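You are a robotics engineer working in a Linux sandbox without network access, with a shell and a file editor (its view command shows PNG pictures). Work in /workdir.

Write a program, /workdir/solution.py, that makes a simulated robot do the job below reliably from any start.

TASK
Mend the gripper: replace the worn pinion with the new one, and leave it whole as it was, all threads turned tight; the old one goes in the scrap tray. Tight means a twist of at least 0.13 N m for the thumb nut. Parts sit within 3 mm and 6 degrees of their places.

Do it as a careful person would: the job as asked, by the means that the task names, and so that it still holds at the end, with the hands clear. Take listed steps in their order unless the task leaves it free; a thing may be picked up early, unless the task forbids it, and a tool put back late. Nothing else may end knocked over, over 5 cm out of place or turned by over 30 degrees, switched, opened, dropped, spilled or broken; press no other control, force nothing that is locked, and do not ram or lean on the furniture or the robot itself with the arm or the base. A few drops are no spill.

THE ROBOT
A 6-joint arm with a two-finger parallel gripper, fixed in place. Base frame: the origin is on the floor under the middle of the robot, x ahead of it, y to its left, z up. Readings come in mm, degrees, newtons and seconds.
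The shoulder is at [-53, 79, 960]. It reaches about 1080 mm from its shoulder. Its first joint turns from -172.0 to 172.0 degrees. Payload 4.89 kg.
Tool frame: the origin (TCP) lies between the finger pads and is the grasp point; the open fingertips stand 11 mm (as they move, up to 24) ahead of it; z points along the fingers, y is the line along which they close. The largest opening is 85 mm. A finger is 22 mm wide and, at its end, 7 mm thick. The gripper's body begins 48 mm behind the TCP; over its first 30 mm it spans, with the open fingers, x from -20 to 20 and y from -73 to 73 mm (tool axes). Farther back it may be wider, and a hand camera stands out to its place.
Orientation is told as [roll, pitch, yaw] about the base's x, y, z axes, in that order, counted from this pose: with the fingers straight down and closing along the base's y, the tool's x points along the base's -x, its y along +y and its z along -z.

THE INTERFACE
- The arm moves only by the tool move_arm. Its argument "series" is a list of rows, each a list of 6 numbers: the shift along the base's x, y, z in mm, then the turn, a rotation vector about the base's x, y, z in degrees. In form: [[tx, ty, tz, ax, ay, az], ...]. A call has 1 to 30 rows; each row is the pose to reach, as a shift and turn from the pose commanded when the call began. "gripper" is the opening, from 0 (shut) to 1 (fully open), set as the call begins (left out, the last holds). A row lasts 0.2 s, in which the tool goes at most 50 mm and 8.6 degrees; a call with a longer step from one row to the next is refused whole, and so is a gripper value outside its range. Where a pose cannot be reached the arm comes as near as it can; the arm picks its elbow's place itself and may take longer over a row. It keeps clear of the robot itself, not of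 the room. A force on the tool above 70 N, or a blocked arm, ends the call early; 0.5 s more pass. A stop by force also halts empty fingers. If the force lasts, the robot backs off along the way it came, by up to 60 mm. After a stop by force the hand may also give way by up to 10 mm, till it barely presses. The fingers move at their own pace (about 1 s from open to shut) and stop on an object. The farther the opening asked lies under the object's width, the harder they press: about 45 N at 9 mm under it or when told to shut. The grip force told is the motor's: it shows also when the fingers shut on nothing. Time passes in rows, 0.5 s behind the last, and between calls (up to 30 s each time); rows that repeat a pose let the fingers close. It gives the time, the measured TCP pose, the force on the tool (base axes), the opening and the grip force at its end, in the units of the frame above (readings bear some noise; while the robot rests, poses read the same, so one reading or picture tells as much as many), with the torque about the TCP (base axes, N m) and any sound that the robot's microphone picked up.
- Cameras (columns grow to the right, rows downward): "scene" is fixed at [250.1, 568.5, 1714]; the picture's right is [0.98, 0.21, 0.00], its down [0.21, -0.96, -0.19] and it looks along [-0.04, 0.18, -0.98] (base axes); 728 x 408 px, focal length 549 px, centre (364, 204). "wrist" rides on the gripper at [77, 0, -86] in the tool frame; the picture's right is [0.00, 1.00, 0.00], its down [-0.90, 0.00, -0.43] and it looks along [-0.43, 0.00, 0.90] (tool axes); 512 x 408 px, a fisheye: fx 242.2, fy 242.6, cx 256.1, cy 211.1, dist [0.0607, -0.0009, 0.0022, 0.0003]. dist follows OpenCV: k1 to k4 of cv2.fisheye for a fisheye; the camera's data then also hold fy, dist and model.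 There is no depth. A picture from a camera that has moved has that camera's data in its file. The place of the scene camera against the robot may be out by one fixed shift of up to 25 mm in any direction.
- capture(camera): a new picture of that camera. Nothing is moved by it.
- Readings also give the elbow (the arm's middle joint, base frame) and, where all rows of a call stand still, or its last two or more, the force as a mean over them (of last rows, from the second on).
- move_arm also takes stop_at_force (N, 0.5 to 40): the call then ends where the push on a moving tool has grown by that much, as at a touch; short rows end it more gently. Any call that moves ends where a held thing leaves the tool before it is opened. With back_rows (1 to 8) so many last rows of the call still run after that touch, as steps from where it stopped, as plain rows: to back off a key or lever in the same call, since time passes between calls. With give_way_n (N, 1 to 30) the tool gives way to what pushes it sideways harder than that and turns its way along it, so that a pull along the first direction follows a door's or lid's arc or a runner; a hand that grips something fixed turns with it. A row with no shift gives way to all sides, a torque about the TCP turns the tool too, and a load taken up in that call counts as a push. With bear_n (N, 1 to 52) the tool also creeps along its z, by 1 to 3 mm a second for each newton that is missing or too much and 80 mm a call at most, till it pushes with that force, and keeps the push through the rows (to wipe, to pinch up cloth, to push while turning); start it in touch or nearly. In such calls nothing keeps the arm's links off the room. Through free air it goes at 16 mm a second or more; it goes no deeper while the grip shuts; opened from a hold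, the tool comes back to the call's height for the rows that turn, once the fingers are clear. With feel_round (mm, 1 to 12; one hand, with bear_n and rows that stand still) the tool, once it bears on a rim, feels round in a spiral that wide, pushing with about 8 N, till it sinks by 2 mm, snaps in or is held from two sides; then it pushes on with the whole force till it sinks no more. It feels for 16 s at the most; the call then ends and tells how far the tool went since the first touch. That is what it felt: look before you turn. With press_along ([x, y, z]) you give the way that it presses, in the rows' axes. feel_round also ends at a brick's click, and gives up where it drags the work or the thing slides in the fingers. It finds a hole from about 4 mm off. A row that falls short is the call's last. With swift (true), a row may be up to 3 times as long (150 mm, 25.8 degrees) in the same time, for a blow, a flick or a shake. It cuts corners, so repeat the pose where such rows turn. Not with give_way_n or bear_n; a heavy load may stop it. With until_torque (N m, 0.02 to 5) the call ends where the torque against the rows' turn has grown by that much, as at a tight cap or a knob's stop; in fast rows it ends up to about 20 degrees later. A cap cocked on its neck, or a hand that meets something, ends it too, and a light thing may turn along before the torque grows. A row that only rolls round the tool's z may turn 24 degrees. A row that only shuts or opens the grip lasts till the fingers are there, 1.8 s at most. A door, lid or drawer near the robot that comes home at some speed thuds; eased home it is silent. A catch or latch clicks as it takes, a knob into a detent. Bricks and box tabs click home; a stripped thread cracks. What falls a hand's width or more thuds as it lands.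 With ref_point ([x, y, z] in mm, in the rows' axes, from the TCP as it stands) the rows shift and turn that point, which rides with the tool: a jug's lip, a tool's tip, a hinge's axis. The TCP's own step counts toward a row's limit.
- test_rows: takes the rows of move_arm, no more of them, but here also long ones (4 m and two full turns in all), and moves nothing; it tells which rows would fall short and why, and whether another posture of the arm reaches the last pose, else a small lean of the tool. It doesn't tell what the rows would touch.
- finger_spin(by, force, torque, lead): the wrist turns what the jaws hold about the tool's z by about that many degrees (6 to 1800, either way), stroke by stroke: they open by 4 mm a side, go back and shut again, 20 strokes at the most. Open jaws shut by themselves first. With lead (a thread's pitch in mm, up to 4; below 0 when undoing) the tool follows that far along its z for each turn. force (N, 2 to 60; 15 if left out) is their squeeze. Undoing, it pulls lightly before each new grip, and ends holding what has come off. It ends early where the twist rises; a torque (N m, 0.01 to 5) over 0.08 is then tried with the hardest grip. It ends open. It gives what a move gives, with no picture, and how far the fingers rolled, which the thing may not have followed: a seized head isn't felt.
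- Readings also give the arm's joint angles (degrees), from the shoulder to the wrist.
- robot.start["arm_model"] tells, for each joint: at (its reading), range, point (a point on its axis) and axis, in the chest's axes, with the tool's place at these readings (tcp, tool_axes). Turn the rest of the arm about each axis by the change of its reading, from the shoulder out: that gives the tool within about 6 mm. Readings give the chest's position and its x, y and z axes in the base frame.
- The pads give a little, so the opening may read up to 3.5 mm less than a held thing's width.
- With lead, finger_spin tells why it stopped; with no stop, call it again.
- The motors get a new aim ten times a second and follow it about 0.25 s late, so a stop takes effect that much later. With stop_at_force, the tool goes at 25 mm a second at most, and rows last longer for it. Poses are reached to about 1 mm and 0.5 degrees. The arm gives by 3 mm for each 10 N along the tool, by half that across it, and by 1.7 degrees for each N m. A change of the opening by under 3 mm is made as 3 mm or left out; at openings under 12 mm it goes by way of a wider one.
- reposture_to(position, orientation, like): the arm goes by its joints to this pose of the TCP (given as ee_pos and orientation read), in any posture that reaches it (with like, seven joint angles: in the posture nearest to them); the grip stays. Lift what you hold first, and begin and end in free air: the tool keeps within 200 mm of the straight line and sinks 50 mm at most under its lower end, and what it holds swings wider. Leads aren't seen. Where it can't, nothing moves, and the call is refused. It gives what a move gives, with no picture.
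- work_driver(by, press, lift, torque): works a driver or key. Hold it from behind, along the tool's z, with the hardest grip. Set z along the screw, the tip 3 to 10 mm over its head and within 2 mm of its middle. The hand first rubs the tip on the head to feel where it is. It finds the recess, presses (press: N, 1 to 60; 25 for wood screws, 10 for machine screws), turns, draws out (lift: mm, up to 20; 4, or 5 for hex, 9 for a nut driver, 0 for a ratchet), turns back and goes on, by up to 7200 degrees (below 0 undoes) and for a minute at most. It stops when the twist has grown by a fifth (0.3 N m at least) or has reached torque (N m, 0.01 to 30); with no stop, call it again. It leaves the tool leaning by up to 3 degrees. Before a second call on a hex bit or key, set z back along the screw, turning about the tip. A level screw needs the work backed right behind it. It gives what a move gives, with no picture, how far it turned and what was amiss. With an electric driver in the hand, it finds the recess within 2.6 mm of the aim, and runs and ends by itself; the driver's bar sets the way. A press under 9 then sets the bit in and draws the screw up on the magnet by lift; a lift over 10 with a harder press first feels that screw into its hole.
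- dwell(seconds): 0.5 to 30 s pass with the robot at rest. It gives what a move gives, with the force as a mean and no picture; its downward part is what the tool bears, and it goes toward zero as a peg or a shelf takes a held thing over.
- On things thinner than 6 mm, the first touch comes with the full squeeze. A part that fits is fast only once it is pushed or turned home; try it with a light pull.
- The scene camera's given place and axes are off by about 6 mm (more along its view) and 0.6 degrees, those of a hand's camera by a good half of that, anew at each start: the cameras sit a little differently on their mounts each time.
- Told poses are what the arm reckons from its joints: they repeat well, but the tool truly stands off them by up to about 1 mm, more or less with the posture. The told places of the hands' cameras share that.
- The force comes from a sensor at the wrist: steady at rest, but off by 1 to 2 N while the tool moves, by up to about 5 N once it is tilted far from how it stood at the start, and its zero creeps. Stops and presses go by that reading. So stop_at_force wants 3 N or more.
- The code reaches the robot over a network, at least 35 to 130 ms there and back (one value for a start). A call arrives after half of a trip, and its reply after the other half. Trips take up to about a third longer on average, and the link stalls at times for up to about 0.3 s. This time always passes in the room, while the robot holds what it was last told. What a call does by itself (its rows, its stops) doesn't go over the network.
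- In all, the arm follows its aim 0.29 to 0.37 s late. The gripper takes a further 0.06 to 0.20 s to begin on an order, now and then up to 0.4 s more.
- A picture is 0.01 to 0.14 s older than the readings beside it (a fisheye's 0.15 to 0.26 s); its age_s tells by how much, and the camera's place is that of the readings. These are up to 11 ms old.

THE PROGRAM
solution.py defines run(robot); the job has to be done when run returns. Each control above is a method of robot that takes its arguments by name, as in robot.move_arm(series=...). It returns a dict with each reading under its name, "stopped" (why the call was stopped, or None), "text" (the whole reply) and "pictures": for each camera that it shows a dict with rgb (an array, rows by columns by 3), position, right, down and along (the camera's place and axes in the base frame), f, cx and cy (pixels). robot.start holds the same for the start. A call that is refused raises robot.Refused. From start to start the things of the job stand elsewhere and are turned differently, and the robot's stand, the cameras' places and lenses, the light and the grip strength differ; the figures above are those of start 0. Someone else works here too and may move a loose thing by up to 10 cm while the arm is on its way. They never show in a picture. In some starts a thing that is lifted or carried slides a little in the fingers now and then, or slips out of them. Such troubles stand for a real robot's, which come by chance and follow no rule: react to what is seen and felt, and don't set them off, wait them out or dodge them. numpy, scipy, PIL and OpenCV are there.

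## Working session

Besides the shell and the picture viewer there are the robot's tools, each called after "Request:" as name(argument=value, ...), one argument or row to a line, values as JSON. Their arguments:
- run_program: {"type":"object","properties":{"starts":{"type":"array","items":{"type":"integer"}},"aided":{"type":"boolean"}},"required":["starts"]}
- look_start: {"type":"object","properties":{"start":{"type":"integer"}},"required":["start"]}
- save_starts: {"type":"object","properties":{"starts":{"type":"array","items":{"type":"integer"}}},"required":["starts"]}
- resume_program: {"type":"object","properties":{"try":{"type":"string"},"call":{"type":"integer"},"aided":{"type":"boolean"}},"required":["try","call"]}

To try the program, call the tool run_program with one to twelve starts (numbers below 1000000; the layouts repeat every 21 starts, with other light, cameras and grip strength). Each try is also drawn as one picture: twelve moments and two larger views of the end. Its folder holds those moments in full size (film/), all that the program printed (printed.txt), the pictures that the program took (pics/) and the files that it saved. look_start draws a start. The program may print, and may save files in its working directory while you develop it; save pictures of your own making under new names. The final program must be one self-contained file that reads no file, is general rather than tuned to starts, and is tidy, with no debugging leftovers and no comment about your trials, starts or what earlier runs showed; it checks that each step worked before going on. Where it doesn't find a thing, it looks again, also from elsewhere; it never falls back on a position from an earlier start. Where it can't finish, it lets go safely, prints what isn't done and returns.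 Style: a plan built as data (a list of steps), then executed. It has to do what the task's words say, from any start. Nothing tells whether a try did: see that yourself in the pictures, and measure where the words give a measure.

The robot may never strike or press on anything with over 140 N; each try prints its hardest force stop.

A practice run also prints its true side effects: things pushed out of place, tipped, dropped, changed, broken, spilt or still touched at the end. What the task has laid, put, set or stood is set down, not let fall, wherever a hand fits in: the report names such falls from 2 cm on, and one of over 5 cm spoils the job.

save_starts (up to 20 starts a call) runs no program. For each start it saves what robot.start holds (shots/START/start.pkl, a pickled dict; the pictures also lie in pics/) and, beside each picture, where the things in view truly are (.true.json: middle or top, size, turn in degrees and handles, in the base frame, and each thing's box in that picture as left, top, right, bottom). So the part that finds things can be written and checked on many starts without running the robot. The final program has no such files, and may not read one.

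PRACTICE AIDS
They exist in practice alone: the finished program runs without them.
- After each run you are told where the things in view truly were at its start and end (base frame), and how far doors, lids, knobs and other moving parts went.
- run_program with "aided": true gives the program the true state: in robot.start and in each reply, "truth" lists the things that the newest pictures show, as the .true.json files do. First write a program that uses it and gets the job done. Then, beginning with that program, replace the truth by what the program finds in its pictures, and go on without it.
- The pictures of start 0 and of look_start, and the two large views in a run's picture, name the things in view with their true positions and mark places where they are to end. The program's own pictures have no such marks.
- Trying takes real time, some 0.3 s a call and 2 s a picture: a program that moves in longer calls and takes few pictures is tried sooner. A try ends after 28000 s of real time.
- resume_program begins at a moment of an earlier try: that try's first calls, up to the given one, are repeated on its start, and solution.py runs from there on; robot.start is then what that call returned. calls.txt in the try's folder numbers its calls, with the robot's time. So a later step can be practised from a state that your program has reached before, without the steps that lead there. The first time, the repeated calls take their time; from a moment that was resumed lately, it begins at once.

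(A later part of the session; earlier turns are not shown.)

```bash
cd /workdir && cat src/e_bench.py src/f_eyes.py
```

```text
# ---------------------------------------------------------------- the bench

class Part:
    """One thing and what is known of it. Its state is mounted, held, loose or lost."""

    def __init__(self, name):
        self.name = name
        self.kind = KINDS[name.removeprefix("left ").removeprefix("right ")]
        self.shape = self.kind.shape
        self.opening = self.kind.width + 13
        self.state = "lost"
        self.pose = self.seat = self.grip = self.spot = None
        self.fell = False


class Bench:
    """Where the gripper's stand and the parts are, and a map of the rest of the bench."""

    CELL = 2.0
    CELLS = 600

    def __init__(self):
        self.parts = {name: Part(name) for name in SEATS}
        self.stand = None
        self.bare = np.zeros((self.CELLS, self.CELLS), bool)
        self.board = ~self.bare
        self.clutter = np.zeros(self.bare.shape, np.float32)

    @property
    def top(self):
        return self.stand[2, 3] - STAND_HEIGHT

    def set_stand(self, pose):
        self.stand = pose
        for name, part in self.parts.items():
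            part.seat = pose @ SEATS[name]
            if name not in ("new pinion", "tray"):
                part.state, part.pose = "mounted", part.seat

    def things(self, skip=None):
        """(shape, pose) of the stand and of every part that is known to stand somewhere."""
        return [(GEARBOX, self.stand)] + [
            (part.shape, part.pose) for part in self.parts.values()
            if part is not skip and part.state in ("mounted", "loose")]

    def cells(self, points):
        """The map's columns and rows under these points."""
        flat = carry(inv(self.stand), points)[..., :2] / self.CELL + self.CELLS / 2
        return np.round(flat).astype(np.int32).clip(0, self.CELLS - 1)

    def under(self, chart, points):
        cells = self.cells(points)
        return chart[cells[..., 1], cells[..., 0]]

    def chart(self, views):
        """Maps the bare wood and, with a generous height, whatever else isn't a known thing."""
        steps = (np.arange(self.CELLS) - self.CELLS / 2) * self.CELL
        x, y = np.meshgrid(steps, steps)
        points = carry(self.stand, np.dstack([x, y, np.full(x.shape, -STAND_HEIGHT)]))
        wood, foreign = np.zeros((2, *x.shape), bool)
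        for view in views:
            pixels = view.pixels(points)
            columns, rows = np.moveaxis(np.round(pixels).astype(int).clip(0, view.size - 1), -1, 0)
            seen = view.inside(pixels) & view.clear(self.things())[rows, columns]
            colours = np.array(COLOURS)[view.colours[rows, columns]]
            wood |= seen & (colours == "wood")
            foreign |= seen & (colours != "wood") & (colours != "brown")
        patches, _ = ndimage.label(ndimage.binary_opening(wood, iterations=2))
        wood = patches == np.bincount(patches[patches > 0]).argmax()
        for shape, pose in self.things()[1:]:
            wood |= self.footprint(shape.corners, pose, 20) & ~foreign
        board = np.zeros(x.shape, np.uint8)
        cv2.fillConvexPoly(board, cv2.convexHull(np.argwhere(wood)[:, ::-1].astype(np.int32)), 1)
        foreign = ndimage.binary_opening(foreign & ~wood & ((board > 0) | (y > 0)), iterations=7)
        depth = ndimage.distance_transform_edt(foreign) * self.CELL
        self.bare, self.board = wood, board > 0
        self.clutter = (foreign * np.minimum(90 + 2 * depth, 300)).astype(np.float32)

    def footprint(self, corners, pose, margin=0):
        patch = np.zeros(self.bare.shape, np.uint8)
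        outline = cv2.convexHull(self.cells(carry(pose, corners)))
        cv2.fillConvexPoly(patch, outline, 1)
        cv2.polylines(patch, [outline], True, 1, max(1, int(2 * margin / self.CELL)))
        return patch > 0

    def heights(self, skip=None):
        """How high things stand over the bench in each cell."""
        heights = self.clutter.copy()
        for shape, pose in self.things(skip):
            for solid in shape.solids:
                patch = self.footprint(solid.corners, pose)
                heights[patch] = np.maximum(heights[patch], carry(pose, solid.corners)[:, 2].max() - self.top)
        return heights

    def floor_at(self, point):
        """The height of what a small thing at this point would lie on: bench, tray or base plate."""
        tray = self.parts["tray"]
        if tray.state == "loose" and np.all(np.abs(carry(inv(tray.pose), point)[:2]) < (56, 46)):
            return self.top + TRAY_FLOOR
        if np.all(np.abs(carry(inv(self.stand), point)[:2]) < (60, 50)):
            return self.top + 6
        return self.top

    def parking(self, part, origin):
        """Free places for a part, from the best on: near the origin, with room all round."""
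        heights = self.heights(part)
        for other in self.parts.values():
            if other is not part and other.state == "mounted" and other.spot is not None:
                heights[self.footprint(other.shape.corners, other.spot)] = 41
        rooms = [ndimage.distance_transform_edt(free) * self.CELL
                 for free in (self.bare, heights == 0, heights < 50)]
        wishes = (65, 65 if part.kind is KINDS["finger"] else 40, 70)
        outline = cloud(part.shape)[::7]
        yaw = unframe(inv(self.stand) @ origin)[5]
        places = []
        for turn in (0, 90, -90):
            turned = carry(self.stand @ frame(z=-STAND_HEIGHT, rz=yaw + turn), outline)
            for x in range(-400, 401, 20):
                for y in range(-220, 101, 15):
                    shift = self.stand[:3, :3] @ (x, y, 0)
                    gaps = [self.under(room, turned + shift).min() for room in rooms]
                    if min(gaps) > 15:
                        cost = (np.linalg.norm((self.stand[:3, 3] + shift - origin[:3, 3])[:2])
                                + 6 * np.maximum(np.subtract(wishes, gaps), 0).sum() + abs(turn))
                        places.append((cost, (x, y, -STAND_HEIGHT, 0, 0, yaw + turn)))
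        return [self.stand @ frame(*place) for _, place in sorted(places)[:400]]


class Terrain:
    """Tells how near points come to the things that stand higher than a ground level."""

    GROWTHS = (0, 4, 8, 14, 22)

    def __init__(self, bench, skip=None, ground=None):
        self.bench = bench
        heights = bench.heights(skip) + bench.top
        if ground is not None:
            heights[heights < ground + 2] = 0
        self.grown = [cv2.dilate(heights.astype(np.float32), cv2.getStructuringElement(
            cv2.MORPH_ELLIPSE, (int(2 * growth / bench.CELL) + 1,) * 2)) for growth in self.GROWTHS]

    def clearance(self, points):
        columns, rows = self.bench.cells(points).T
        return min(self.GROWTHS[-1], *(
            max(inner, (points[:, 2] - grown[rows, columns]).min())
            for inner, grown in zip((-100, *self.GROWTHS), self.grown)))

    def headroom(self, points):
        return (points[..., 2] - self.bench.under(self.grown[3], points)).min()


# ---------------------------------------------------------------- looking

class GiveUp(Exception):
    """The job can't be carried on."""


class Looking:
    """Moves the hand about over the bench and finds things with its camera."""

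    BENCH_GUESS = 740.0
    FOUND = 0.48

    def __init__(self, robot):
        self.robot, self.arm, self.bench = robot, Arm(robot), Bench()
        self.parts = self.bench.parts
        self.mount = inv(self.arm.pose()) @ View(robot.start["pictures"]["wrist"]).camera
        self.held = None

    @property
    def heading(self):
        return unframe(self.bench.stand)[5]

    def view(self):
        self.arm.reply = self.robot.dwell(seconds=0.5)
        picture = self.robot.capture(camera="wrist")["pictures"]["wrist"]
        view = View(picture, self.arm.pose(), self.arm.reply["grip_width"])
        view.camera = view.hand @ self.mount
        return view

    def travel(self, goal, opening=None):
        """Goes up, across at a height that clears everything on the way, and down."""
        arm, terrain = self.arm, Terrain(self.bench, self.held)
        if self.held is None:
            body = cloud(hand_shape(round(max(arm.opening, opening or 0))))
        else:
            body = np.vstack([cloud(hand_shape(round(self.held.kind.width))),
                              carry(self.held.grip, cloud(self.held.shape)) - (0, 0, 12)])
        height = max(arm.aim[2], goal[2])
        start, end = raised(arm.aim, height - arm.aim[2]), raised(goal, height - goal[2])
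        room = min(terrain.headroom(carry(frame(*aim), body))
                   for aim in [start] + between(start, end, 12))
        lift = max(0.0, 15 - room)
        if opening is not None and height + lift > arm.aim[2] + 5:
            arm.go(raised(start, lift))
        arm.go(raised(start, lift), raised(end, lift), goal, opening=opening)

    def look(self, point, height, yaw=None):
        """Takes a picture with the fingertips this high over a point, from the handiest side."""
        arm, terrain = self.arm, Terrain(self.bench)
        options = []
        for turn in (0, 30, -30, 60, -60, 90, -90, 135, -135, 180):
            facing = (arm.aim[5] if yaw is None else yaw) + turn
            aim = arm.leaned(arm.aim_for(frame(*point, rz=facing) @ frame(55, 0, height)))
            lift = max(0, 15 - terrain.headroom(carry(frame(*aim), cloud(hand_shape(60)))))
            if arm.reaches(aim):
                options.append((lift + 0.3 * abs(turn), raised(aim, lift)))
        if not options:
            raise Setback("there is no reaching over the place to be looked at")
        self.travel(min(options, key=lambda option: option[0])[1], 60)
        return self.view()

    def look_from(self, x, y, z, yaw):
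        """Takes a picture with the camera at this place in the stand's frame."""
        hand = self.bench.stand @ frame(x, y, z, rz=yaw) @ frame(*-self.mount[:3, 3])
        self.travel(self.arm.aim_for(hand), 85)
        return self.view()

    def stand_in(self, view, near=None):
        """The pose of the whole gripper in this picture, with its y away from the robot, or None."""
        def wanted(point):
            if near is None:
                return 400 < np.linalg.norm((point - self.arm.shoulder)[:2]) < 1050
            return np.linalg.norm(point[:2] - near[:2, 3]) < 160

        level = self.BENCH_GUESS + STAND_HEIGHT if near is None else near[2, 3]
        for z in level + np.array([0, -50, 50]):
            stances = [frame(z=z, rz=yaw) for yaw in range(-90, 90, 12)]
            for cue in (("brass", 22), ("grey", 56)):
                for score, pose in view.search(WHOLE, [cue], stances, wanted)[:1]:
                    pose, agreement = fit_pose([view], WHOLE, pose, (20, 20, 30, 0, 0, 8),
                                               reaches=(6, 5, 4, 3, 2, 2))
                    if score > 0.45 and agreement > 0.6:
                        away = pose[:3, 1] @ (pose[:3, 3] - self.arm.shoulder) > 0
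                        return pose @ frame(rz=0 if away else 180)
        return None

    def discover(self):
        """Finds the gripper roughly: by the scene camera, else by sweeping the hand's camera."""
        arm = self.arm
        for swing in (None, 60, 20, 100, -20, 140):
            guess = None
            if swing is not None:
                post = frame(*arm.shoulder, rz=swing) @ frame(540, 0, 150)
                arm.go(raised(arm.aim, max(0, post[2, 3] - arm.aim[2])), arm.aim_for(post), opening=85)
                guess = self.stand_in(self.view())
            if guess is None:
                guess = self.stand_in(View(self.robot.capture(camera="scene")["pictures"]["scene"]))
            if guess is not None:
                self.bench.set_stand(guess)
                view = self.look_from(0, -150, 335, 90)
                pose = self.stand_in(view, guess)
                if pose is not None:
                    self.bench.set_stand(pose)
                    return view
        raise GiveUp("the gripper was not found")

    def calibrate(self, views):
        """Fits the gripper's pose and the camera's true seat on the hand to pictures from all round."""
        stand, mount = self.bench.stand, self.mount

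        def seated(x):
            return frame(x[0], x[1]) @ mount @ frame(0, 0, 0, *x[2:5])

        def arrange(x):
            pose = stand @ frame(*x[5:8], rz=x[8])
            return [(view, view.hand @ seated(x), WHOLE, pose, ()) for view in views]

        x, agreement = fit_edges(arrange, (3, 3, 0.5, 0.5, 0.5, 6, 6, 6, 2), (10, 8, 6, 4, 3, 2, 2))
        if agreement < 0.6:
            raise Setback("the pictures of the gripper don't agree")
        self.mount = seated(x)
        self.bench.set_stand(stand @ frame(*x[5:8], rz=x[8]))

    def touch_knob(self):
        """Takes the true height of the stand, and so of the camera, from a touch on the cover's knob."""
        arm = self.arm
        aim = arm.aim_for(self.bench.stand @ frame(z=KNOB_TOP + tip_reach(0)))
        self.travel(raised(aim, 65), 0)
        arm.settle(raised(aim, 45))
        if not arm.feel(raised(aim, -18), 4, gently=36):
            raise Setback("the cover's knob was not felt")
        error = frame(z=arm.where()[2] - aim[2])
        arm.go(raised(arm.aim, 60))
        self.mount = error @ self.mount
        self.bench.set_stand(error @ self.bench.stand)

    def overviews(self):
        for place in ((-220, -150, 305, 90), (0, -170, 320, 90), (220, -150, 305, 90),
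                      (60, 0, 240, 130), (-60, 0, 240, 50)):
            yield self.look_from(*place)

    def survey(self):
        views = [self.discover(), self.look_from(-220, -150, 305, 90), self.look_from(200, -150, 305, 90)]
        views += [self.look_from(x, y, 220, yaw)
                  for x, y, yaw in ((40, -10, 180), (0, -50, 90), (-40, -10, 0), (0, 15, -45))]
        self.calibrate(views)
        self.touch_knob()
        for view in views:
            view.camera = view.hand @ self.mount
        self.bench.chart(views)
        for name in ("tray", "new pinion"):
            part = self.parts[name]
            part.pose = self.bench.stand
            if not any(self.spot(part, view, 520) for view in views):
                self.find(part)
        self.bench.chart(views)
        cover = self.parts["cover"]
        cover.spot = next(iter(self.bench.parking(cover, cover.pose)), None)

    def refine(self, part, views, pose):
        """The pose of a part that rests on something level, from its edges."""
        turn = 8 if part.kind.period > 90 else 0
        others = self.bench.things(part)
        pose, agreement = fit_pose(views, part.shape, pose, (3, 3, 0, 0, 0, turn), others, (4, 3, 2, 2))
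        if part.kind.period == TOOTH_PITCH:
            pose = pose @ frame(rz=tooth_phase(views[-1], pose)[0])
        return pose, agreement

    def spot(self, part, view, radius):
        """Searches one picture for a part within a radius of its last place, and notes its pose."""
        bench, period = self.bench, part.kind.period

        def wanted(point):
            return (np.linalg.norm(point[:2] - part.pose[:2, 3]) < radius
                    and bench.under(bench.board, point) and bench.under(bench.clutter, point) < 130)

        yaws = np.arange(0, period, 12) if period > 90 else [0]
        stances = [frame(z=bench.top, rz=yaw) for yaw in yaws]
        for score, pose in view.search(part.shape, part.kind.cues, stances, wanted, bench.things(part))[:1]:
            if score > self.FOUND:
                middle = carry(pose, part.shape.middle)
                rise = 0 if part.name == "tray" else bench.floor_at(middle) - bench.top
                pose = frame(*view.on_level(view.pixels(middle), middle[2] + rise) - middle) @ pose
                turned = unframe(pose)[5] - unframe(part.pose)[5]
                pose = pose @ frame(rz=wrap(turned, period) - turned)
                part.pose, part.state = self.refine(part, [view], pose)[0], "loose"
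                return True
        return False

    def still_there(self, part, view):
        """Checks a loose part against a picture, and brings its pose up to date."""
        clear = view.clear(self.bench.things(part), by_colour=True)
        score, pose = view.likeness(part.shape, part.pose, clear, 6)
        pose, agreement = self.refine(part, [view], pose)
        if score < self.FOUND or agreement < 0.4:
            return False
        part.pose = pose
        return True

    def review(self, view):
        """Notices loose parts that are no longer where they were."""
        for part in self.parts.values():
            if part.state == "loose":
                others = self.bench.things(part) + ([(self.held.shape, view.hand @ self.held.grip)]
                                                    if self.held else [])
                pixels = view.pixels(carry(part.pose, part.shape.corners))
                if not view.inside(pixels, 4).all():
                    continue
                in_sight = view.clear(others)[view.paint(part.shape, part.pose) > 0].mean() > 0.8
                if in_sight and view.likeness(part.shape, part.pose, view.clear(others, True), 4)[0] < 0.35:
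                    part.state = "lost"
                    self.spot(part, view, 150)

    def find(self, part):
        """Looks for a part round its last place, then all over the bench."""
        part.state = "lost"
        place = (*part.pose[:2, 3], self.bench.top)
        for height, yaw in ((170, None), (230, self.heading + 90), (200, self.heading)):
            if self.spot(part, self.look(place, height, yaw), 260):
                return
        if not any(self.spot(part, view, 800) for view in self.overviews()):
            raise GiveUp(f"the {part.name} was not found")
```

```bash
cd /workdir && cat src/g_hands.py src/h_job.py devwrap.py dev.py
```

```text
# ---------------------------------------------------------------- handling

class Handling(Looking):
    """Picks parts up, sets them down and brings them into their seats."""

    SEARCH = [(0.0, 0.0)] + [(radius * np.cos(angle), radius * np.sin(angle))
                             for radius, count in ((0.7, 6), (1.4, 10), (2.1, 14))
                             for angle in np.arange(count) * 2 * np.pi / count]

    def hand_aim(self, part, pose):
        """Where the hand has to be for the held part to be at this pose."""
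        return self.arm.aim_for(pose @ inv(part.grip))

    def facing(self, part, pose, yaw):
        """The pose turned by whole periods of the part, to bring the hand nearest to a yaw."""
        miss = wrap(yaw - self.hand_aim(part, pose)[5])
        return pose @ frame(rz=miss - wrap(miss, part.kind.period))

    def plan_grasp(self, part, yaw):
        """The hand's pose against a loose part: clear of its neighbours, and leaned only if need be."""
        arm, kind = self.arm, part.kind
        terrain = Terrain(self.bench, part, part.pose[2, 3])
        body, tip = cloud(hand_shape(round(part.opening))), tip_reach(kind.width)
        options = []
        for lean in (0, 6, -6, 11, -11, 16, -16, 22, -22, 30, -30):
            for rank, turn in enumerate(kind.turns):
                tips = max(kind.grasp - tip, min(kind.grasp - tip, 10) + 11 * np.sin(np.radians(abs(lean))))
                hold = frame(z=tips, rz=turn) @ frame(ry=lean) @ frame(z=tip)
                aim = arm.aim_for(part.pose @ hold)
                if arm.reaches(aim) and arm.posture(raised(aim, 20))[0] <= arm.STRETCH:
                    clearance = terrain.clearance(carry(frame(*aim), body))
                    cost = (-max(clearance, -10) * 2 - 6 * min(clearance, 4) + (25 + abs(lean) if lean else 0)
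                            + (15 * rank if kind.period == 360 else 0.02 * abs(aim[5] - yaw)))
                    options.append((cost, hold))
        if not options:
            raise GiveUp(f"the {part.name} is out of reach")
        return min(options, key=lambda option: option[0])[1]

    def seize(self, part, aim, above):
        """Comes straight down on a part from this height and shuts the jaws on it."""
        arm = self.arm
        arm.settle(raised(aim, above), part.opening)
        if arm.feel(aim, 7, gently=2) and arm.where()[2] > aim[2] + 1.5:
            raise Setback("the hand met something on its way down")
        arm.grip(part.kind.width)
        grip = unframe(inv(arm.pose()) @ part.pose)
        grip[1] = 0
        if part.kind.period > 90:
            grip[5] -= wrap(grip[5], 90)
        part.grip, part.state, self.held = frame(*grip), "held", part

    def pick_up(self, part, yaw):
        """Takes a loose part from wherever it now is."""
        arm = self.arm
        for _ in range(5):
            for other in self.parts.values():
                if other.state == "lost":
                    self.find(other)
            hold = self.plan_grasp(part, yaw)
            self.travel(raised(arm.aim_for(part.pose @ hold), 65), part.opening + 8)
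            view = self.view()
            if not self.still_there(part, view):
                part.state = "lost"
                self.spot(part, view, 150)
                continue
            self.review(view)
            aim = arm.aim_for(part.pose @ self.plan_grasp(part, arm.aim[5]))
            if np.abs(raised(aim, 65) - arm.aim).max() < 16:
                arm.go(raised(aim, 65))
                self.seize(part, aim, 22 if part.kind.grasp > 30 or part.kind.period < 90 else 48)
                self.inspect(part, just_taken=True)
                return
        raise Setback("it would not stay put to be picked up")

    def inspect(self, part, just_taken=False):
        """Measures how the part sits in the jaws."""
        view = self.view()
        own = view.from_hand()
        spreads = (1, 0.3, 0.2, 0, 0.5, 0) if just_taken else (0.25, 0.2, 2, 0, 1, 0)
        grip, agreement = fit_pose([own], part.shape, part.grip, spreads)
        if just_taken:
            part.agreement = agreement
        if part.kind.period == TOOTH_PITCH:
            turn, plainness = tooth_phase(own, grip)
            grip = grip @ frame(rz=turn if plainness > 0.3 else 0)
        part.grip = grip
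        return view

    def set_down(self, part, places):
        """Lowers the held part onto the first of the places that the hand can get at, and lets go."""
        arm = self.arm
        terrain, body = Terrain(self.bench, part, places[0][2, 3]), cloud(hand_shape(round(part.opening)))
        best = (-np.inf, None)
        for place in places:
            aim = self.hand_aim(part, place)
            if arm.reaches(aim):
                clearance = terrain.clearance(carry(frame(*aim), body))
                best = max(best, (clearance, place), key=lambda option: option[0])
                if clearance >= 14:
                    break
        place = best[1]
        if place is None:
            raise GiveUp(f"there is no place within reach for the {part.name}")
        self.travel(raised(self.hand_aim(part, place), 28))
        self.inspect(part)
        aim = self.hand_aim(part, place)
        arm.settle(raised(aim, 26))
        if not arm.feel(raised(aim, -5), 4, gently=10) or arm.where()[2] > aim[2] + 5:
            raise Setback("it did not come down on the place that was meant")
        self.let_go(part, "loose")
        arm.go(raised(arm.aim, 65))
        if not self.still_there(part, self.view()):
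            part.state = "lost"

    def let_go(self, part, state):
        part.pose, part.state, self.held = self.arm.pose() @ part.grip, state, None
        self.arm.set_jaws(part.opening)

    def park(self, part):
        """Sets the held part down on a free piece of the bench."""
        self.set_down(part, self.bench.parking(part, self.arm.pose() @ part.grip))

    def insert(self, part, seat, play):
        """Feels the held part into its seat till it is no more than play short of home."""
        arm, above = self.arm, part.kind.entry + 4
        self.travel(raised(self.hand_aim(part, seat), part.kind.entry + 24))
        self.inspect(part)
        for offset in self.SEARCH:
            aim = self.hand_aim(part, seat @ frame(*offset))
            arm.settle(raised(aim, above))
            arm.feel(raised(aim, -3), 5, gently=above + 3)
            short = arm.where()[2] - aim[2]
            if short < play:
                return short
            above = short + 2.5
            arm.go(raised(arm.aim, 2.5))
        raise Setback("it did not find its seat")


# ---------------------------------------------------------------- the steps

class Job(Handling):
    """The steps of the plan. Each can be run again after a setback."""

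    STROKE = 160.0
    TIGHT = 0.28

    def measure_seat(self, part, height, turns):
        """Takes a mounted part's place from two opposite sides, which cancels the camera's error."""
        views = []
        for turn in turns:
            self.travel(self.arm.aim_for(part.seat @ frame(z=height, rz=turn)), part.opening + 12)
            views.append(self.view())
        pose, agreement = fit_pose(views, part.shape, part.seat, (1, 1, 0, 0, 0, 0), reaches=(3, 2, 2))
        if agreement < 0.4 or apart(pose, part.seat) > 3:
            raise Setback("it is not to be seen in its seat")
        part.pose = part.seat = pose
        self.review(views[-1])

    def take_out(self, part, turn):
        """Grips a mounted part and draws it straight out of its seat."""
        arm = self.arm
        aim = arm.aim_for(part.seat @ frame(z=part.kind.grasp, rz=turn))
        self.travel(raised(aim, 65), part.opening)
        self.review(self.view())
        self.seize(part, aim, 45 if part.kind.period == 360 else 20)
        self.inspect(part, just_taken=True)
        arm.go(raised(arm.aim, part.kind.entry + 6), step=5)

    def remove(self, part):
        """Pulls a finger off its post, or lifts the cover off, and lays it aside."""
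        if part.state == "mounted":
            self.take_out(part, part.kind.turns[0])
        if part.state == "held":
            self.park(part)

    def stroke_ends(self, part):
        """The aims on a nut with the wrist wound fully clockwise and fully anticlockwise."""
        aim = self.arm.aim_for(part.seat @ frame(z=part.kind.grasp))
        aim[5] += self.arm.posture(aim)[1]
        return aim - (0, 0, 0, 0, 0, self.STROKE), aim + (0, 0, 0, 0, 0, self.STROKE)

    def unscrew(self, part):
        """Turns a thumb nut off its stud, stroke by stroke, and lays it aside."""
        arm, rise = self.arm, self.STROKE / 180
        if part.state == "mounted":
            self.measure_seat(part, 75, (180, 0))
            start, end = self.stroke_ends(part)
            arm.go(raised(start, 75))
            for stroke in range(14):
                height = min(stroke * rise, 6.0)
                part.pose = part.seat @ frame(z=height)
                if stroke:
                    arm.go(raised(start, height))
                self.seize(part, raised(start, height), 0 if stroke else 18)
                part.state, self.held = "mounted", None
                arm.go(raised(end, height + rise))
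                if stroke >= 5:
                    arm.go(raised(arm.aim, 3.5), step=1.5)
                    if arm.where()[2] > arm.aim[2] - 1.0:
                        break
                    arm.go(raised(end, height + rise))
                arm.set_jaws(part.opening - 3)
            else:
                raise Setback("it did not come off its stud")
            part.state, self.held = "held", part
            arm.go(raised(arm.aim, 12))
            self.inspect(part)
        if part.state == "held":
            self.park(part)

    def scrap(self, part):
        """Takes the worn pinion off its pin and sets it down in the tray."""
        tray = self.parts["tray"]
        if part.state != "held":
            if tray.state != "loose" or not self.still_there(tray, self.look(tray.pose[:3, 3], 190)):
                self.find(tray)
            if part.state == "mounted":
                self.measure_seat(part, 90, (180, 0))
                self.parts["new pinion"].seat = part.seat
                self.take_out(part, 0)
            else:
                self.pick_up(part, self.arm.aim[5])
        yaw = unframe(self.arm.pose() @ part.grip)[5] - unframe(tray.pose)[5]
        spots = sorted((np.hypot(x, y) + abs(turn) / 4, x, y, turn) for x in range(-36, 37, 12)
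                       for y in range(-24, 25, 12) for turn in range(-150, 181, 30))
        self.set_down(part, [tray.pose @ frame(x, y, TRAY_FLOOR, rz=yaw + turn) for _, x, y, turn in spots])

    def fetch(self, part, yaw):
        """Gets a part into the jaws, upright, setting it down and gripping it anew if need be."""
        for _ in range(4):
            if part.state != "held":
                self.pick_up(part, yaw)
            if tilt_of(part.grip) < 3 and abs(part.grip[2, 3] + part.kind.grasp) < 4:
                return
            self.park(part)
        raise Setback("it could not be gripped upright")

    def put_in(self, part):
        """Lowers the new pinion onto its pin, or the cover onto its studs."""
        self.fetch(part, self.heading)
        seat = part.seat if part.kind.period > 90 else self.facing(part, part.seat, self.heading)
        self.insert(part, seat, 1.8)
        self.let_go(part, "mounted")
        self.arm.go(raised(self.arm.aim, 60))

    def screw_on(self, part):
        """Starts a thumb nut on its stud, runs it down and tightens it."""
        arm, sink = self.arm, self.STROKE / 180
        end, start = self.stroke_ends(part)
        if part.state != "mounted":
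            self.fetch(part, start[5])
            seat = self.facing(part, part.seat, start[5])
            short = self.insert(part, seat, 7.5)
            turns = np.arange(1, 17) * 2 * self.STROKE / 16
            aims = [self.hand_aim(part, seat @ frame(z=short - 1.2 - turn / 360, rz=-turn)) for turn in turns]
            arm.follow(aims)
            self.let_go(part, "mounted")
        for stroke in range(10):
            height = max(4.5 - stroke * sink, 1.5)
            arm.go(raised(arm.aim, start[2] + height - arm.aim[2]))
            arm.settle(raised(start, height), part.opening - 3)
            arm.grip(part.kind.width)
            aims = between(arm.aim, raised(end, height - sink - 0.4))
            snug = not arm.follow(aims, until_torque=0.08)
            arm.set_jaws(part.opening - 3)
            if snug and self.tighten(part, raised(start, 1.0)):
                arm.go(raised(arm.aim, 60))
                return
        raise Setback("it did not get tight")

    def tighten(self, part, start):
        """Twists a snug nut on in small steps till the wrist feels the torque that is wanted."""
        arm = self.arm
        for regrip in range(3):
            yaw = arm.aim[5] if regrip == 0 and arm.aim[5] > start[5] - 230 else start[5] - 17 * regrip
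            arm.settle(np.r_[start[:5], yaw])
            zero = arm.twist()
            arm.grip(part.kind.width)
            torque = 0.0
            for _ in range(16):
                arm.follow([arm.aim - (0, 0, 0, 0, 0, 8 if torque < 0.12 else 4)])
                torque = arm.reply["moment"][2] - zero
                if torque > self.TIGHT - 0.04:
                    torque = arm.twist() - zero
                    if torque > self.TIGHT - 0.04:
                        break
                if arm.posture(arm.aim)[1] > self.STROKE:
                    break
            arm.set_jaws(part.opening - 3)
            if torque > self.TIGHT - 0.04:
                return True
        return False

    def click_on(self, part):
        """Pushes a finger onto its post till it clicks, and tries it with a light pull."""
        arm = self.arm
        self.fetch(part, self.heading)
        self.insert(part, part.seat, 4.5)
        arm.feel(raised(arm.aim, -12), 20, gently=12)
        home = arm.where()
        arm.go(raised(arm.aim, 2.5), step=1)
        arm.go(home)
        self.let_go(part, "mounted")
        arm.go(raised(arm.aim, 70))

    def check(self):
        self.look_from(0, -120, 300, 90)

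    def recover(self, setback):
        """Brings the hand back into free air after a setback."""
        arm, part = self.arm, self.held
        if part is not None and isinstance(setback, Slipped):
            part.pose, part.state, part.fell, self.held = arm.pose() @ part.grip, "lost", True, None
        if self.held is None:
            arm.set_jaws(max(arm.reply["grip_width"] + 10, 30))
        arm.go(raised(arm.aim, 40), step=15)

    def perform(self, action, name=None):
        """Runs a step, again after each setback."""
        for _ in range(7):
            try:
                return getattr(self, action)(*([self.parts[name]] if name else []))
            except Setback as setback:
                print(f"{action} {name or ''}: {setback}; trying again")
                self.recover(setback)
        raise GiveUp("too many setbacks")


PLAN = [
    ("survey",),
    ("remove", "left finger"),
    ("remove", "right finger"),
    ("unscrew", "left nut"),
    ("unscrew", "right nut"),
    ("remove", "cover"),
    ("scrap", "worn pinion"),
    ("put_in", "new pinion"),
    ("put_in", "cover"),
    ("screw_on", "left nut"),
    ("screw_on", "right nut"),
    ("click_on", "left finger"),
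    ("click_on", "right finger"),
    ("check",),
]


def run(robot):
    job = Job(robot)
    for number, step in enumerate(PLAN):
        try:
            job.perform(*step)
        except GiveUp as trouble:
            print(f"Stopped: {trouble}. Not done:", "; ".join(" ".join(s) for s in PLAN[number:]))
            return
    print("The gripper is mended.")


# ======== development wrapper (not part of the final program)
import pickle as _pk, traceback as _tb, time as _tm
np.set_printoptions(precision=2,suppress=True,linewidth=220)
_STD=('clock','ee_pos','orientation','force:','moment','grip_width','gripper_force','joint','elbow','chest','pictures','mean force','truth')
class _Spy:
    def __init__(s,r): s.r=r; s.start=r.start; s.Refused=r.Refused; s.f=open('log.txt','w'); s.n=0; s.clock=0; s.truth=r.start.get('truth'); s.job=None; s.last=r.start; s.k=0
    def log(s,*a): print(f'{s.clock:6.1f}',*a,file=s.f,flush=True)
    def __getattr__(s,name):
        def call(**kw):
            r=getattr(s.r,name)(**kw); s.k+=1; s.clock=r.get('clock',s.clock)
            if r.get('truth'): s.truth=r['truth']
            if name=='capture':
                s.n+=1; j=s.job
                _pk.dump(dict(pic=r['pictures'][kw['camera']],truth=r.get('truth'),pos=s.last['ee_pos'],ori=s.last['orientation'],w=s.last['grip_width'],mount=j.mount,stand=j.bench.stand,
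                  parts={n:(p.state,p.pose,p.grip,p.seat) for n,p in j.parts.items()}),open(f'{s.n:03d}.pkl','wb')); s.log(f'    pic {s.n:03d}')
            elif 'ee_pos' in r:
                s.last=r
                if name!='dwell':
                    ex=' | '.join(x[:70] for x in r['text'].split('\n') if not x.startswith(_STD))
                    o={k:(round(v*85) if k=='gripper' else v) for k,v in kw.items() if k!='series'}
                    s.log(f'      #{s.k} n{len(kw.get("series",[]))}',o,r['ee_pos'],r['orientation'],'F',r.get('mean force',r['force']),'Mz',r['moment'][2],'w',r['grip_width'],ex)
            return r
        return call
def _true(spy,part,pose):
    nm={'cover':'gear cover','tray':'scrap tray'}.get(part.name,'gripper finger' if 'finger' in part.name else 'thumb nut' if 'nut' in part.name else part.name)
    c=carry(pose,part.shape.middle); ts=[t for t in spy.truth or [] if t['name']==nm]
    if not ts: return ''
    P=lambda t:np.array(t.get('centre',t.get('top')))
    t=min(ts,key=lambda t:np.linalg.norm(P(t)-c))
    return f"err {c-P(t)} dyaw {wrap(unframe(pose)[5]-t['yaw'],part.kind.period):.1f} true {P(t)} y{t['yaw']} t{t.get('tilt')}"
def _trace(cls,name):
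    f=getattr(cls,name)
    def g(self,*a,**k):
        spy=self.robot; part=a[0] if a and isinstance(a[0],Part) else None
        if name=='perform': spy.log('== STEP',a)
        try: r=f(self,*a,**k)
        except Exception as e:
            spy.log('  !!',name,part and part.name,repr(e)); raise
        ex=''
        if part is not None and part.pose is not None:
            pose=self.arm.pose()@part.grip if part.state=='held' else part.pose
            ex=f'{part.name} {part.state} {unframe(part.grip if part.state=="held" else pose)} '+_true(spy,part,pose)
        if name in('calibrate','touch_knob'): ex=f'stand {unframe(self.bench.stand)} mount {self.mount[:3,3]}'
        if name!='perform': spy.log('  >',name,r if isinstance(r,(bool,float,np.floating,np.bool_)) else '',ex)
        return r
    setattr(cls,name,g)
for _n in 'perform calibrate touch_knob spot still_there find seize inspect let_go insert measure_seat tighten'.split():
    if hasattr(Job,_n): _trace(Job,_n)
_fit=fit_pose
def fit_pose(views,shape,pose,spreads,*a,**k):
    r=_fit(views,shape,pose,spreads,*a,**k); _SPY.log('    fit',unframe(r[0])-unframe(pose),'agree %.2f'%r[1]); return r
_init=Job.__init__
def _newinit(self,robot): _init(self,robot); robot.job=self
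Job.__init__=_newinit
_run=run
def run(robot):
    global _SPY
    _SPY=_Spy(robot)
    try: _run(_SPY)
    except Exception: print(_tb.format_exc()[-900:]); _SPY.log(_tb.format_exc())
    print('clock',_SPY.clock)
import sys,os,pickle,json,glob,time
for _f in sorted(glob.glob('/workdir/src/*.py')):
    if os.path.basename(_f)[0] in os.environ.get('PARTS','abcdefghijk'): exec(compile(open(_f).read(),_f,'exec'))
np.set_printoptions(precision=2,suppress=True,linewidth=200)
DOWN=np.diag([-1.,1.,-1.,1.])
def toolpose(pos,ori):
    T=frame(*pos); T[:3,:3]=Rotation.from_euler('xyz',ori,degrees=True).as_matrix(); return T
def loadv(f):
    d=pickle.load(open(f,'rb')); v=View(d['pic'],toolpose(d['pos'],d['ori'])); v.truth=d.get('truth'); v.w=d['w']; v.blockers=[(hand_shape(round(v.w),False),v.hand)]; v.mount=inv(v.hand)@v.camera; return v
def thing(v,name): return [t for t in v.truth if t['name']==name]
def overlay(v,items,scale=4,box=None,g=.7,pad=25):
    im=(255*(v.rgb/255)**g).astype(np.uint8)[...,::-1]; im=cv2.resize(im,None,fx=scale,fy=scale,interpolation=cv2.INTER_CUBIC); al=[]
    for shape,pose in items:
        s=shape.outline(carry(inv(pose),v.camera[:3,3])); px=v.pixels(carry(pose,shape.edges[s,0])); al.append(px)
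        for p in px: cv2.circle(im,tuple(np.round((p+.5)*scale-.5).astype(int)),1,(0,255,0),-1)
    if box is not None:
        c=np.vstack(al); c=(c.min(0)+c.max(0))/2
        im=cv2.getRectSubPix(im,(box[0]*scale,box[1]*scale),tuple(float(x) for x in np.round(c*scale)))
    return im
def montage(ims,cols,f='tmp/v.png'):
    ims=list(ims)
    while len(ims)%cols: ims.append(ims[0]*0)
    cv2.imwrite(f,np.vstack([np.hstack(ims[j:j+cols]) for j in range(0,len(ims),cols)]))
def calib(d,pat='/00[1-7]*.pkl'):
    vs=[loadv(f) for f in sorted(glob.glob(d+pat))]
    c=thing(vs[3],'gear cover')[0]; S=frame(*c['centre'][:2],815,rz=c['yaw']); M=vs[0].mount
    def arr(x): return [(v,v.hand@frame(*x[:3])@M@frame(0,0,0,*x[3:6]),WHOLE,S@frame(*x[6:]),[]) for v in vs]
    x,q=fit_edges(arr,[3,3,5,.5,.5,.5,5,5,0,0,0,2],(8,6,4,3,2,2))
    return frame(*x[:3])@M@frame(0,0,0,*x[3:6]),S@frame(*x[6:])
def tpose(t,h=None):
    c=np.array(t['centre'],float); return frame(c[0],c[1],t['foot_top_z'][0],rz=t['yaw'])

PAL=np.array([(255,0,255),(120,180,220),(30,30,30),(170,170,170),(0,220,255),(0,140,0),(0,110,255),(0,0,180),(220,60,0)],np.uint8)
def scene(i):
    pc=pickle.load(open(f'shots/{i}/start.pkl','rb'))['pictures']['scene']; v=View(pc); v.truth=json.load(open(f'shots/{i}/pics/000_scene.true.json'))['things']; return v
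```

```bash
cd /workdir && cat runs/015_start0/log.txt | cut -c1-230; ls runs/015_start0; cat mk.sh vp.py
```

```text
   0.0 == STEP ('survey',)
   0.0     pic 001
   0.0     fit [ 0.44  0.52 -6.02  0.    0.    5.83] agree 0.80
   6.1       #2 n14 {'gripper': 85} [198.2, 695.7, 1058.1] [0.1, -0.1, 90.0] F [1.4, -0.1, 0.6] Mz 0.03 w 85.1 
   7.1     pic 002
   7.1     fit [-0.94 -1.58  6.14  0.    0.   -5.94] agree 0.89
  10.6       #5 n8 {'gripper': 85} [-6.1, 694.4, 1034.0] [0.0, -0.1, 90.0] F [0.3, -0.3, 0.4] Mz 0.01 w 85.1 
  11.7     pic 003
  15.3       #8 n13 {'gripper': 85} [414.2, 694.9, 1034.6] [0.1, -0.2, 89.9] F [0.8, 0.7, -0.4] Mz 0.0 w 85.1 
  16.4     pic 004
  20.4       #11 n16 {'gripper': 85} [177.1, 757.9, 949.6] [0.2, 0.1, 180.0] F [0.5, 0.2, 0.2] Mz 0.03 w 85.1 
  21.4     pic 005
  25.2       #14 n14 {'gripper': 85} [213.7, 795.6, 949.6] [0.0, 0.2, 89.8] F [0.0, 0.0, -0.7] Mz 0.01 w 85.1 
  26.2     pic 006
  29.8       #17 n14 {'gripper': 85} [251.8, 758.3, 949.6] [0.1, 0.3, 0.1] F [0.6, 0.6, -0.4] Mz 0.01 w 85.1 
  30.9     pic 007
  33.3       #20 n8 {'gripper': 85} [269.5, 727.9, 949.4] [-0.2, 0.1, -45.1] F [0.1, 0.4, -0.4] Mz 0.0 w 85.1 
  34.3     pic 008
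  34.3   > calibrate  stand [210.23 769.94 815.72   0.     0.     0.03] mount [-75.96   2.39  85.6 ]
  38.8       #23 n8 {'gripper': 0} [210.6, 769.7, 945.5] [-0.2, -0.1, -0.1] F [0.8, -0.2, 0.4] Mz 0.02 w 0.0 
  39.7       #24 n1 {} [210.6, 769.7, 925.4] [-0.2, 0.0, -0.2] F [0.6, 0.2, 0.3] Mz 0.02 w 0.0 
  40.6       #25 n1 {} [210.0, 769.6, 925.3] [0.3, 0.1, 0.3] F [0.1, -0.5, 0.5] Mz 0.03 w 0.0 
  41.5       #26 n1 {} [210.7, 769.7, 926.8] [-0.2, -0.1, -0.2] F [0.6, -0.2, -0.6] Mz 0.01 w 0.0 
  42.4       #27 n1 {} [209.4, 770.8, 925.5] [0.2, 0.0, 0.2] F [0.3, 0.2, -0.5] Mz 0.02 w 0.0 
  47.9       #28 n30 {'stop_at_force': 4} [209.4, 770.9, 879.2] [0.1, 0.0, 0.2] F [1.2, 0.7, 0.8] Mz 0.03 w 0.0 stopped in row 25: the force on the tool changed by as much as was ask
  49.0       #29 n2 {} [209.5, 770.8, 939.5] [0.2, 0.0, 0.2] F [0.9, 0.2, -1.0] Mz 0.0 w 0.0 
  49.0   > touch_knob  stand [210.23 769.94 814.27   0.     0.     0.03] mount [-75.96   2.39  84.15]
  49.0   > spot False tray lost [210.23 769.94 814.27   0.     0.     0.03] err [-142.77    3.94   74.77] dyaw 86.0 true [353. 766. 752.] y94.0 t0
  49.0   > spot False tray lost [210.23 769.94 814.27   0.     0.     0.03] err [-142.77    3.94   74.77] dyaw 86.0 true [353. 766. 752.] y94.0 t0
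  49.0   > spot False tray lost [210.23 769.94 814.27   0.     0.     0.03] err [-142.77    3.94   74.77] dyaw 86.0 true [353. 766. 752.] y94.0 t0
  49.0   > spot False tray lost [210.23 769.94 814.27   0.     0.     0.03] err [-142.77    3.94   74.77] dyaw 86.0 true [353. 766. 752.] y94.0 t0
  49.0   > spot False tray lost [210.23 769.94 814.27   0.     0.     0.03] err [-142.77    3.94   74.77] dyaw 86.0 true [353. 766. 752.] y94.0 t0
  49.0   > spot False tray lost [210.23 769.94 814.27   0.     0.     0.03] err [-142.77    3.94   74.77] dyaw 86.0 true [353. 766. 752.] y94.0 t0
  49.0   > spot False tray lost [210.23 769.94 814.27   0.     0.     0.03] err [-142.77    3.94   74.77] dyaw 86.0 true [353. 766. 752.] y94.0 t0
  52.8       #30 n4 {'gripper': 60} [265.7, 769.6, 909.5] [0.1, 0.1, 0.2] F [0.3, -0.1, 0.9] Mz 0.02 w 60.5 
  53.9     pic 009
  53.9   > spot False tray lost [210.23 769.94 814.27   0.     0.     0.03] err [-142.77    3.94   74.77] dyaw 86.0 true [353. 766. 752.] y94.0 t0
  55.2       #33 n2 {} [265.2, 769.8, 969.3] [0.2, 0.0, 0.2] F [0.9, -0.3, -0.3] Mz 0.0 w 60.5 
  58.7       #34 n14 {'gripper': 60} [210.2, 824.5, 968.9] [0.0, 0.1, 90.2] F [1.5, 0.3, -0.3] Mz 0.01 w 60.5 
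  59.7     pic 010
  59.7   > spot False tray lost [210.23 769.94 814.27   0.     0.     0.03] err [-142.77    3.94   74.77] dyaw 86.0 true [353. 766. 752.] y94.0 t0
  63.6       #37 n14 {'gripper': 60} [265.6, 770.2, 939.2] [0.1, 0.1, 0.2] F [0.4, -0.2, 0.7] Mz 0.02 w 60.5 
  64.7     pic 011
  64.7   > spot False tray lost [210.23 769.94 814.27   0.     0.     0.03] err [-142.77    3.94   74.77] dyaw 86.0 true [353. 766. 752.] y94.0 t0
  66.1       #40 n3 {} [265.3, 769.2, 1035.5] [0.2, 0.1, 0.3] F [0.7, 0.0, 0.1] Mz 0.01 w 60.5 
  70.0       #41 n14 {'gripper': 85} [-6.9, 695.8, 1035.1] [0.1, 0.1, 90.0] F [1.5, -0.1, -0.2] Mz 0.0 w 85.1 
  71.1     pic 012
  71.1   > spot False tray lost [210.23 769.94 814.27   0.     0.     0.03] err [-142.77    3.94   82.77] dyaw 86.0 true [353. 766. 744.] y94.0 tNone
  72.1       #44 n1 {} [-6.7, 695.9, 1050.3] [0.1, 0.1, 89.9] F [0.8, 0.6, -0.3] Mz 0.01 w 85.1 
  74.4       #45 n8 {'gripper': 85} [213.7, 675.1, 1050.0] [0.0, 0.0, 90.0] F [0.6, 0.3, -0.5] Mz 0.01 w 85.1 
  75.5     pic 013
  75.5   > spot False tray lost [210.23 769.94 814.27   0.     0.     0.03] err [-142.77    3.94   74.77] dyaw 86.0 true [353. 766. 752.] y94.0 t0
  78.0       #48 n8 {'gripper': 85} [433.2, 695.3, 1035.4] [0.0, 0.0, 90.0] F [0.9, 0.3, 0.8] Mz 0.01 w 85.1 
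  79.3     pic 014
  79.3   > spot False tray lost [210.23 769.94 814.27   0.     0.     0.03] err [-142.77    3.94   74.77] dyaw 86.0 true [353. 766. 752.] y94.0 t0
  82.1       #51 n10 {'gripper': 85} [223.1, 829.5, 970.2] [0.0, 0.1, 130.1] F [0.6, -0.1, 0.3] Mz 0.03 w 85.1 
  83.2     pic 015
  83.2   > spot False tray lost [210.23 769.94 814.27   0.     0.     0.03] err [-142.77    3.94   74.77] dyaw 86.0 true [353. 766. 752.] y94.0 t0
  86.7       #54 n13 {'gripper': 85} [201.3, 826.4, 970.3] [-0.2, 0.1, 50.0] F [0.9, 0.0, -0.3] Mz 0.01 w 85.1 
  87.7     pic 016
  87.7   > spot False tray lost [210.23 769.94 814.27   0.     0.     0.03] err [-142.77    3.94   74.77] dyaw 86.0 true [353. 766. 752.] y94.0 t0
  87.7   !! find tray GiveUp('the tray was not found')
  87.7   !! perform None GiveUp('the tray was not found')
001.pkl
002.pkl
003.pkl
004.pkl
005.pkl
006.pkl
007.pkl
008.pkl
009.pkl
010.pkl
011.pkl
012.pkl
013.pkl
014.pkl
015.pkl
016.pkl
calls.txt
film
film.png
log.txt
pics
printed.txt
solution.py
#!/bin/bash
# mk.sh [final | extra.py]
cd /workdir
if [ "$1" = final ]; then cat src/*.py > solution.py; else cat src/*.py devwrap.py $1 > solution.py; fi
python3 -c "import ast;ast.parse(open('solution.py').read())" && wc -l solution.py
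import sys,cv2,numpy as np,pickle
# vp.py scale cols dir names... [crop via env]
import os
sc,cols,d=float(sys.argv[1]),int(sys.argv[2]),sys.argv[3]
ims=[pickle.load(open(f'{d}/{n}.pkl','rb'))['pic']['rgb'][...,::-1] for n in sys.argv[4:]]
if 'CROP' in os.environ:
    x0,y0,x1,y1=map(int,os.environ['CROP'].split(',')); ims=[i[y0:y1,x0:x1] for i in ims]
g=float(os.environ.get('G',1))
ims=[(255*(i/255.)**g).astype(np.uint8) for i in ims]
ims=[cv2.resize(i,None,fx=sc,fy=sc,interpolation=cv2.INTER_CUBIC if sc>1 else cv2.INTER_AREA) for i in ims]
while len(ims)%cols: ims.append(ims[0]*0)
cv2.imwrite('tmp/v.png',np.vstack([np.hstack(ims[j:j+cols]) for j in range(0,len(ims),cols)]))
```

```bash
cd /workdir && grep -h -E "calibrate|touch_knob|spot|!!" runs/015_start[1-3]/log.txt | cut -c1-230
```

```text
  35.2   > calibrate  stand [209.43 869.56 816.63   0.     0.    -0.  ] mount [-75.52   1.83  85.7 ]
  49.9   > touch_knob  stand [209.43 869.56 814.77   0.     0.    -0.  ] mount [-75.52   1.83  83.84]
  49.9   > spot False tray lost [209.43 869.56 814.77   0.     0.    -0.  ] err [-250.57  109.56   75.27] dyaw -0.0 true [460. 760. 752.] y0.0 t0
  49.9   > spot False tray lost [209.43 869.56 814.77   0.     0.    -0.  ] err [-250.57  109.56   75.27] dyaw -0.0 true [460. 760. 752.] y0.0 t0
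  49.9   > spot False tray lost [209.43 869.56 814.77   0.     0.    -0.  ] err [-250.57  109.56   75.27] dyaw -0.0 true [460. 760. 752.] y0.0 t0
  49.9   > spot False tray lost [209.43 869.56 814.77   0.     0.    -0.  ] err [-250.57  109.56   75.27] dyaw -0.0 true [460. 760. 752.] y0.0 t0
  49.9   > spot False tray lost [209.43 869.56 814.77   0.     0.    -0.  ] err [-250.57  109.56   75.27] dyaw -0.0 true [460. 760. 752.] y0.0 t0
  49.9   > spot False tray lost [209.43 869.56 814.77   0.     0.    -0.  ] err [-250.57  109.56   75.27] dyaw -0.0 true [460. 760. 752.] y0.0 t0
  49.9   > spot False tray lost [209.43 869.56 814.77   0.     0.    -0.  ] err [-250.57  109.56   75.27] dyaw -0.0 true [460. 760. 752.] y0.0 t0
  54.6   > spot False tray lost [209.43 869.56 814.77   0.     0.    -0.  ] err [-250.57  109.56   75.27] dyaw -0.0 true [460. 760. 752.] y0.0 t0
  60.8   > spot False tray lost [209.43 869.56 814.77   0.     0.    -0.  ] err [-250.57  109.56   75.27] dyaw -0.0 true [460. 760. 752.] y0.0 t0
  65.9   > spot False tray lost [209.43 869.56 814.77   0.     0.    -0.  ] err [-250.57  109.56   75.27] dyaw -0.0 true [460. 760. 752.] y0.0 t0
  72.6   > spot False tray lost [209.43 869.56 814.77   0.     0.    -0.  ] err [-250.57  109.56   83.27] dyaw -0.0 true [460. 760. 744.] y0.0 tNone
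  77.1   > spot False tray lost [209.43 869.56 814.77   0.     0.    -0.  ] err [-250.57  109.56   75.27] dyaw -0.0 true [460. 760. 752.] y0.0 t0
  81.6   > spot False tray lost [209.43 869.56 814.77   0.     0.    -0.  ] err [-250.57  109.56   75.27] dyaw -0.0 true [460. 760. 752.] y0.0 t0
  86.4   > spot False tray lost [209.43 869.56 814.77   0.     0.    -0.  ] err [-250.57  109.56   75.27] dyaw -0.0 true [460. 760. 752.] y0.0 t0
  91.0   > spot False tray lost [209.43 869.56 814.77   0.     0.    -0.  ] err [-250.57  109.56   75.27] dyaw -0.0 true [460. 760. 752.] y0.0 t0
  91.0   !! find tray GiveUp('the tray was not found')
  91.0   !! perform None GiveUp('the tray was not found')
  33.1   > calibrate  stand [310.13 769.89 806.55   0.     0.    -0.02] mount [-79.27   2.69  85.5 ]
  43.8   > touch_knob  stand [310.13 769.89 814.37   0.     0.    -0.02] mount [-79.27   2.69  93.32]
  43.8   > spot False tray lost [310.13 769.89 814.37   0.     0.    -0.02] err [-249.87  109.89   74.87] dyaw -0.0 true [560. 660. 752.] y0.0 t0
  43.8   > spot False tray lost [310.13 769.89 814.37   0.     0.    -0.02] err [-249.87  109.89   74.87] dyaw -0.0 true [560. 660. 752.] y0.0 t0
  43.8   > spot False tray lost [310.13 769.89 814.37   0.     0.    -0.02] err [-249.87  109.89   74.87] dyaw -0.0 true [560. 660. 752.] y0.0 t0
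  43.8   > spot False tray lost [310.13 769.89 814.37   0.     0.    -0.02] err [-249.87  109.89   74.87] dyaw -0.0 true [560. 660. 752.] y0.0 t0
  43.8   > spot False tray lost [310.13 769.89 814.37   0.     0.    -0.02] err [-249.87  109.89   74.87] dyaw -0.0 true [560. 660. 752.] y0.0 t0
  43.8   > spot False tray lost [310.13 769.89 814.37   0.     0.    -0.02] err [-249.87  109.89   74.87] dyaw -0.0 true [560. 660. 752.] y0.0 t0
  43.8   > spot False tray lost [310.13 769.89 814.37   0.     0.    -0.02] err [-249.87  109.89   74.87] dyaw -0.0 true [560. 660. 752.] y0.0 t0
  48.4   > spot False tray lost [310.13 769.89 814.37   0.     0.    -0.02] err [-249.87  109.89   74.87] dyaw -0.0 true [560. 660. 752.] y0.0 t0
  54.3   > spot False tray lost [310.13 769.89 814.37   0.     0.    -0.02] err [-249.87  109.89   74.87] dyaw -0.0 true [560. 660. 752.] y0.0 t0
  59.0   > spot False tray lost [310.13 769.89 814.37   0.     0.    -0.02] err [-249.87  109.89   74.87] dyaw -0.0 true [560. 660. 752.] y0.0 t0
  65.3   > spot False tray lost [310.13 769.89 814.37   0.     0.    -0.02] err [-249.87  109.89   82.87] dyaw -0.0 true [560. 660. 744.] y0.0 tNone
  69.7   > spot False tray lost [310.13 769.89 814.37   0.     0.    -0.02] err [-249.87  109.89   74.87] dyaw -0.0 true [560. 660. 752.] y0.0 t0
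  73.2   > spot False tray lost [310.13 769.89 814.37   0.     0.    -0.02] err [-249.87  109.89   74.87] dyaw -0.0 true [560. 660. 752.] y0.0 t0
  77.1   > spot False tray lost [310.13 769.89 814.37   0.     0.    -0.02] err [-249.87  109.89   74.87] dyaw -0.0 true [560. 660. 752.] y0.0 t0
  81.5   > spot False tray lost [310.13 769.89 814.37   0.     0.    -0.02] err [-249.87  109.89   74.87] dyaw -0.0 true [560. 660. 752.] y0.0 t0
  81.5   !! find tray GiveUp('the tray was not found')
  81.5   !! perform None GiveUp('the tray was not found')
  34.0   > calibrate  stand [209.66 819.99 806.39   0.     0.     0.07] mount [-78.84  -1.41  85.57]
  47.1   > touch_knob  stand [209.66 819.99 814.27   0.     0.     0.07] mount [-78.84  -1.41  93.45]
  47.1   > spot False tray lost [209.66 819.99 814.27   0.     0.     0.07] err [-162.34   15.99   74.77] dyaw -21.9 true [372. 804. 752.] y-158.0 t0
  47.1   > spot False tray lost [209.66 819.99 814.27   0.     0.     0.07] err [-162.34   15.99   74.77] dyaw -21.9 true [372. 804. 752.] y-158.0 t0
  47.1   > spot False tray lost [209.66 819.99 814.27   0.     0.     0.07] err [-162.34   15.99   74.77] dyaw -21.9 true [372. 804. 752.] y-158.0 t0
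  47.1   > spot False tray lost [209.66 819.99 814.27   0.     0.     0.07] err [-162.34   15.99   74.77] dyaw -21.9 true [372. 804. 752.] y-158.0 t0
  47.1   > spot False tray lost [209.66 819.99 814.27   0.     0.     0.07] err [-162.34   15.99   74.77] dyaw -21.9 true [372. 804. 752.] y-158.0 t0
  47.1   > spot False tray lost [209.66 819.99 814.27   0.     0.     0.07] err [-162.34   15.99   74.77] dyaw -21.9 true [372. 804. 752.] y-158.0 t0
  47.1   > spot False tray lost [209.66 819.99 814.27   0.     0.     0.07] err [-162.34   15.99   74.77] dyaw -21.9 true [372. 804. 752.] y-158.0 t0
  51.6   > spot False tray lost [209.66 819.99 814.27   0.     0.     0.07] err [-162.34   15.99   74.77] dyaw -21.9 true [372. 804. 752.] y-158.0 t0
  58.0   > spot False tray lost [209.66 819.99 814.27   0.     0.     0.07] err [-162.34   15.99   74.77] dyaw -21.9 true [372. 804. 752.] y-158.0 t0
  63.0   > spot False tray lost [209.66 819.99 814.27   0.     0.     0.07] err [-162.34   15.99   74.77] dyaw -21.9 true [372. 804. 752.] y-158.0 t0
  69.5   > spot False tray lost [209.66 819.99 814.27   0.     0.     0.07] err [-162.34   15.99   82.77] dyaw -21.9 true [372. 804. 744.] y-158.0 tNone
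  74.1   > spot False tray lost [209.66 819.99 814.27   0.     0.     0.07] err [-162.34   15.99   74.77] dyaw -21.9 true [372. 804. 752.] y-158.0 t0
  77.8   > spot False tray lost [209.66 819.99 814.27   0.     0.     0.07] err [-162.34   15.99   74.77] dyaw -21.9 true [372. 804. 752.] y-158.0 t0
  81.9   > spot False tray lost [209.66 819.99 814.27   0.     0.     0.07] err [-162.34   15.99   74.77] dyaw -21.9 true [372. 804. 752.] y-158.0 t0
  86.7   > spot False tray lost [209.66 819.99 814.27   0.     0.     0.07] err [-162.34   15.99   74.77] dyaw -21.9 true [372. 804. 752.] y-158.0 t0
  86.7   !! find tray GiveUp('the tray was not found')
  86.7   !! perform None GiveUp('the tray was not found')
```

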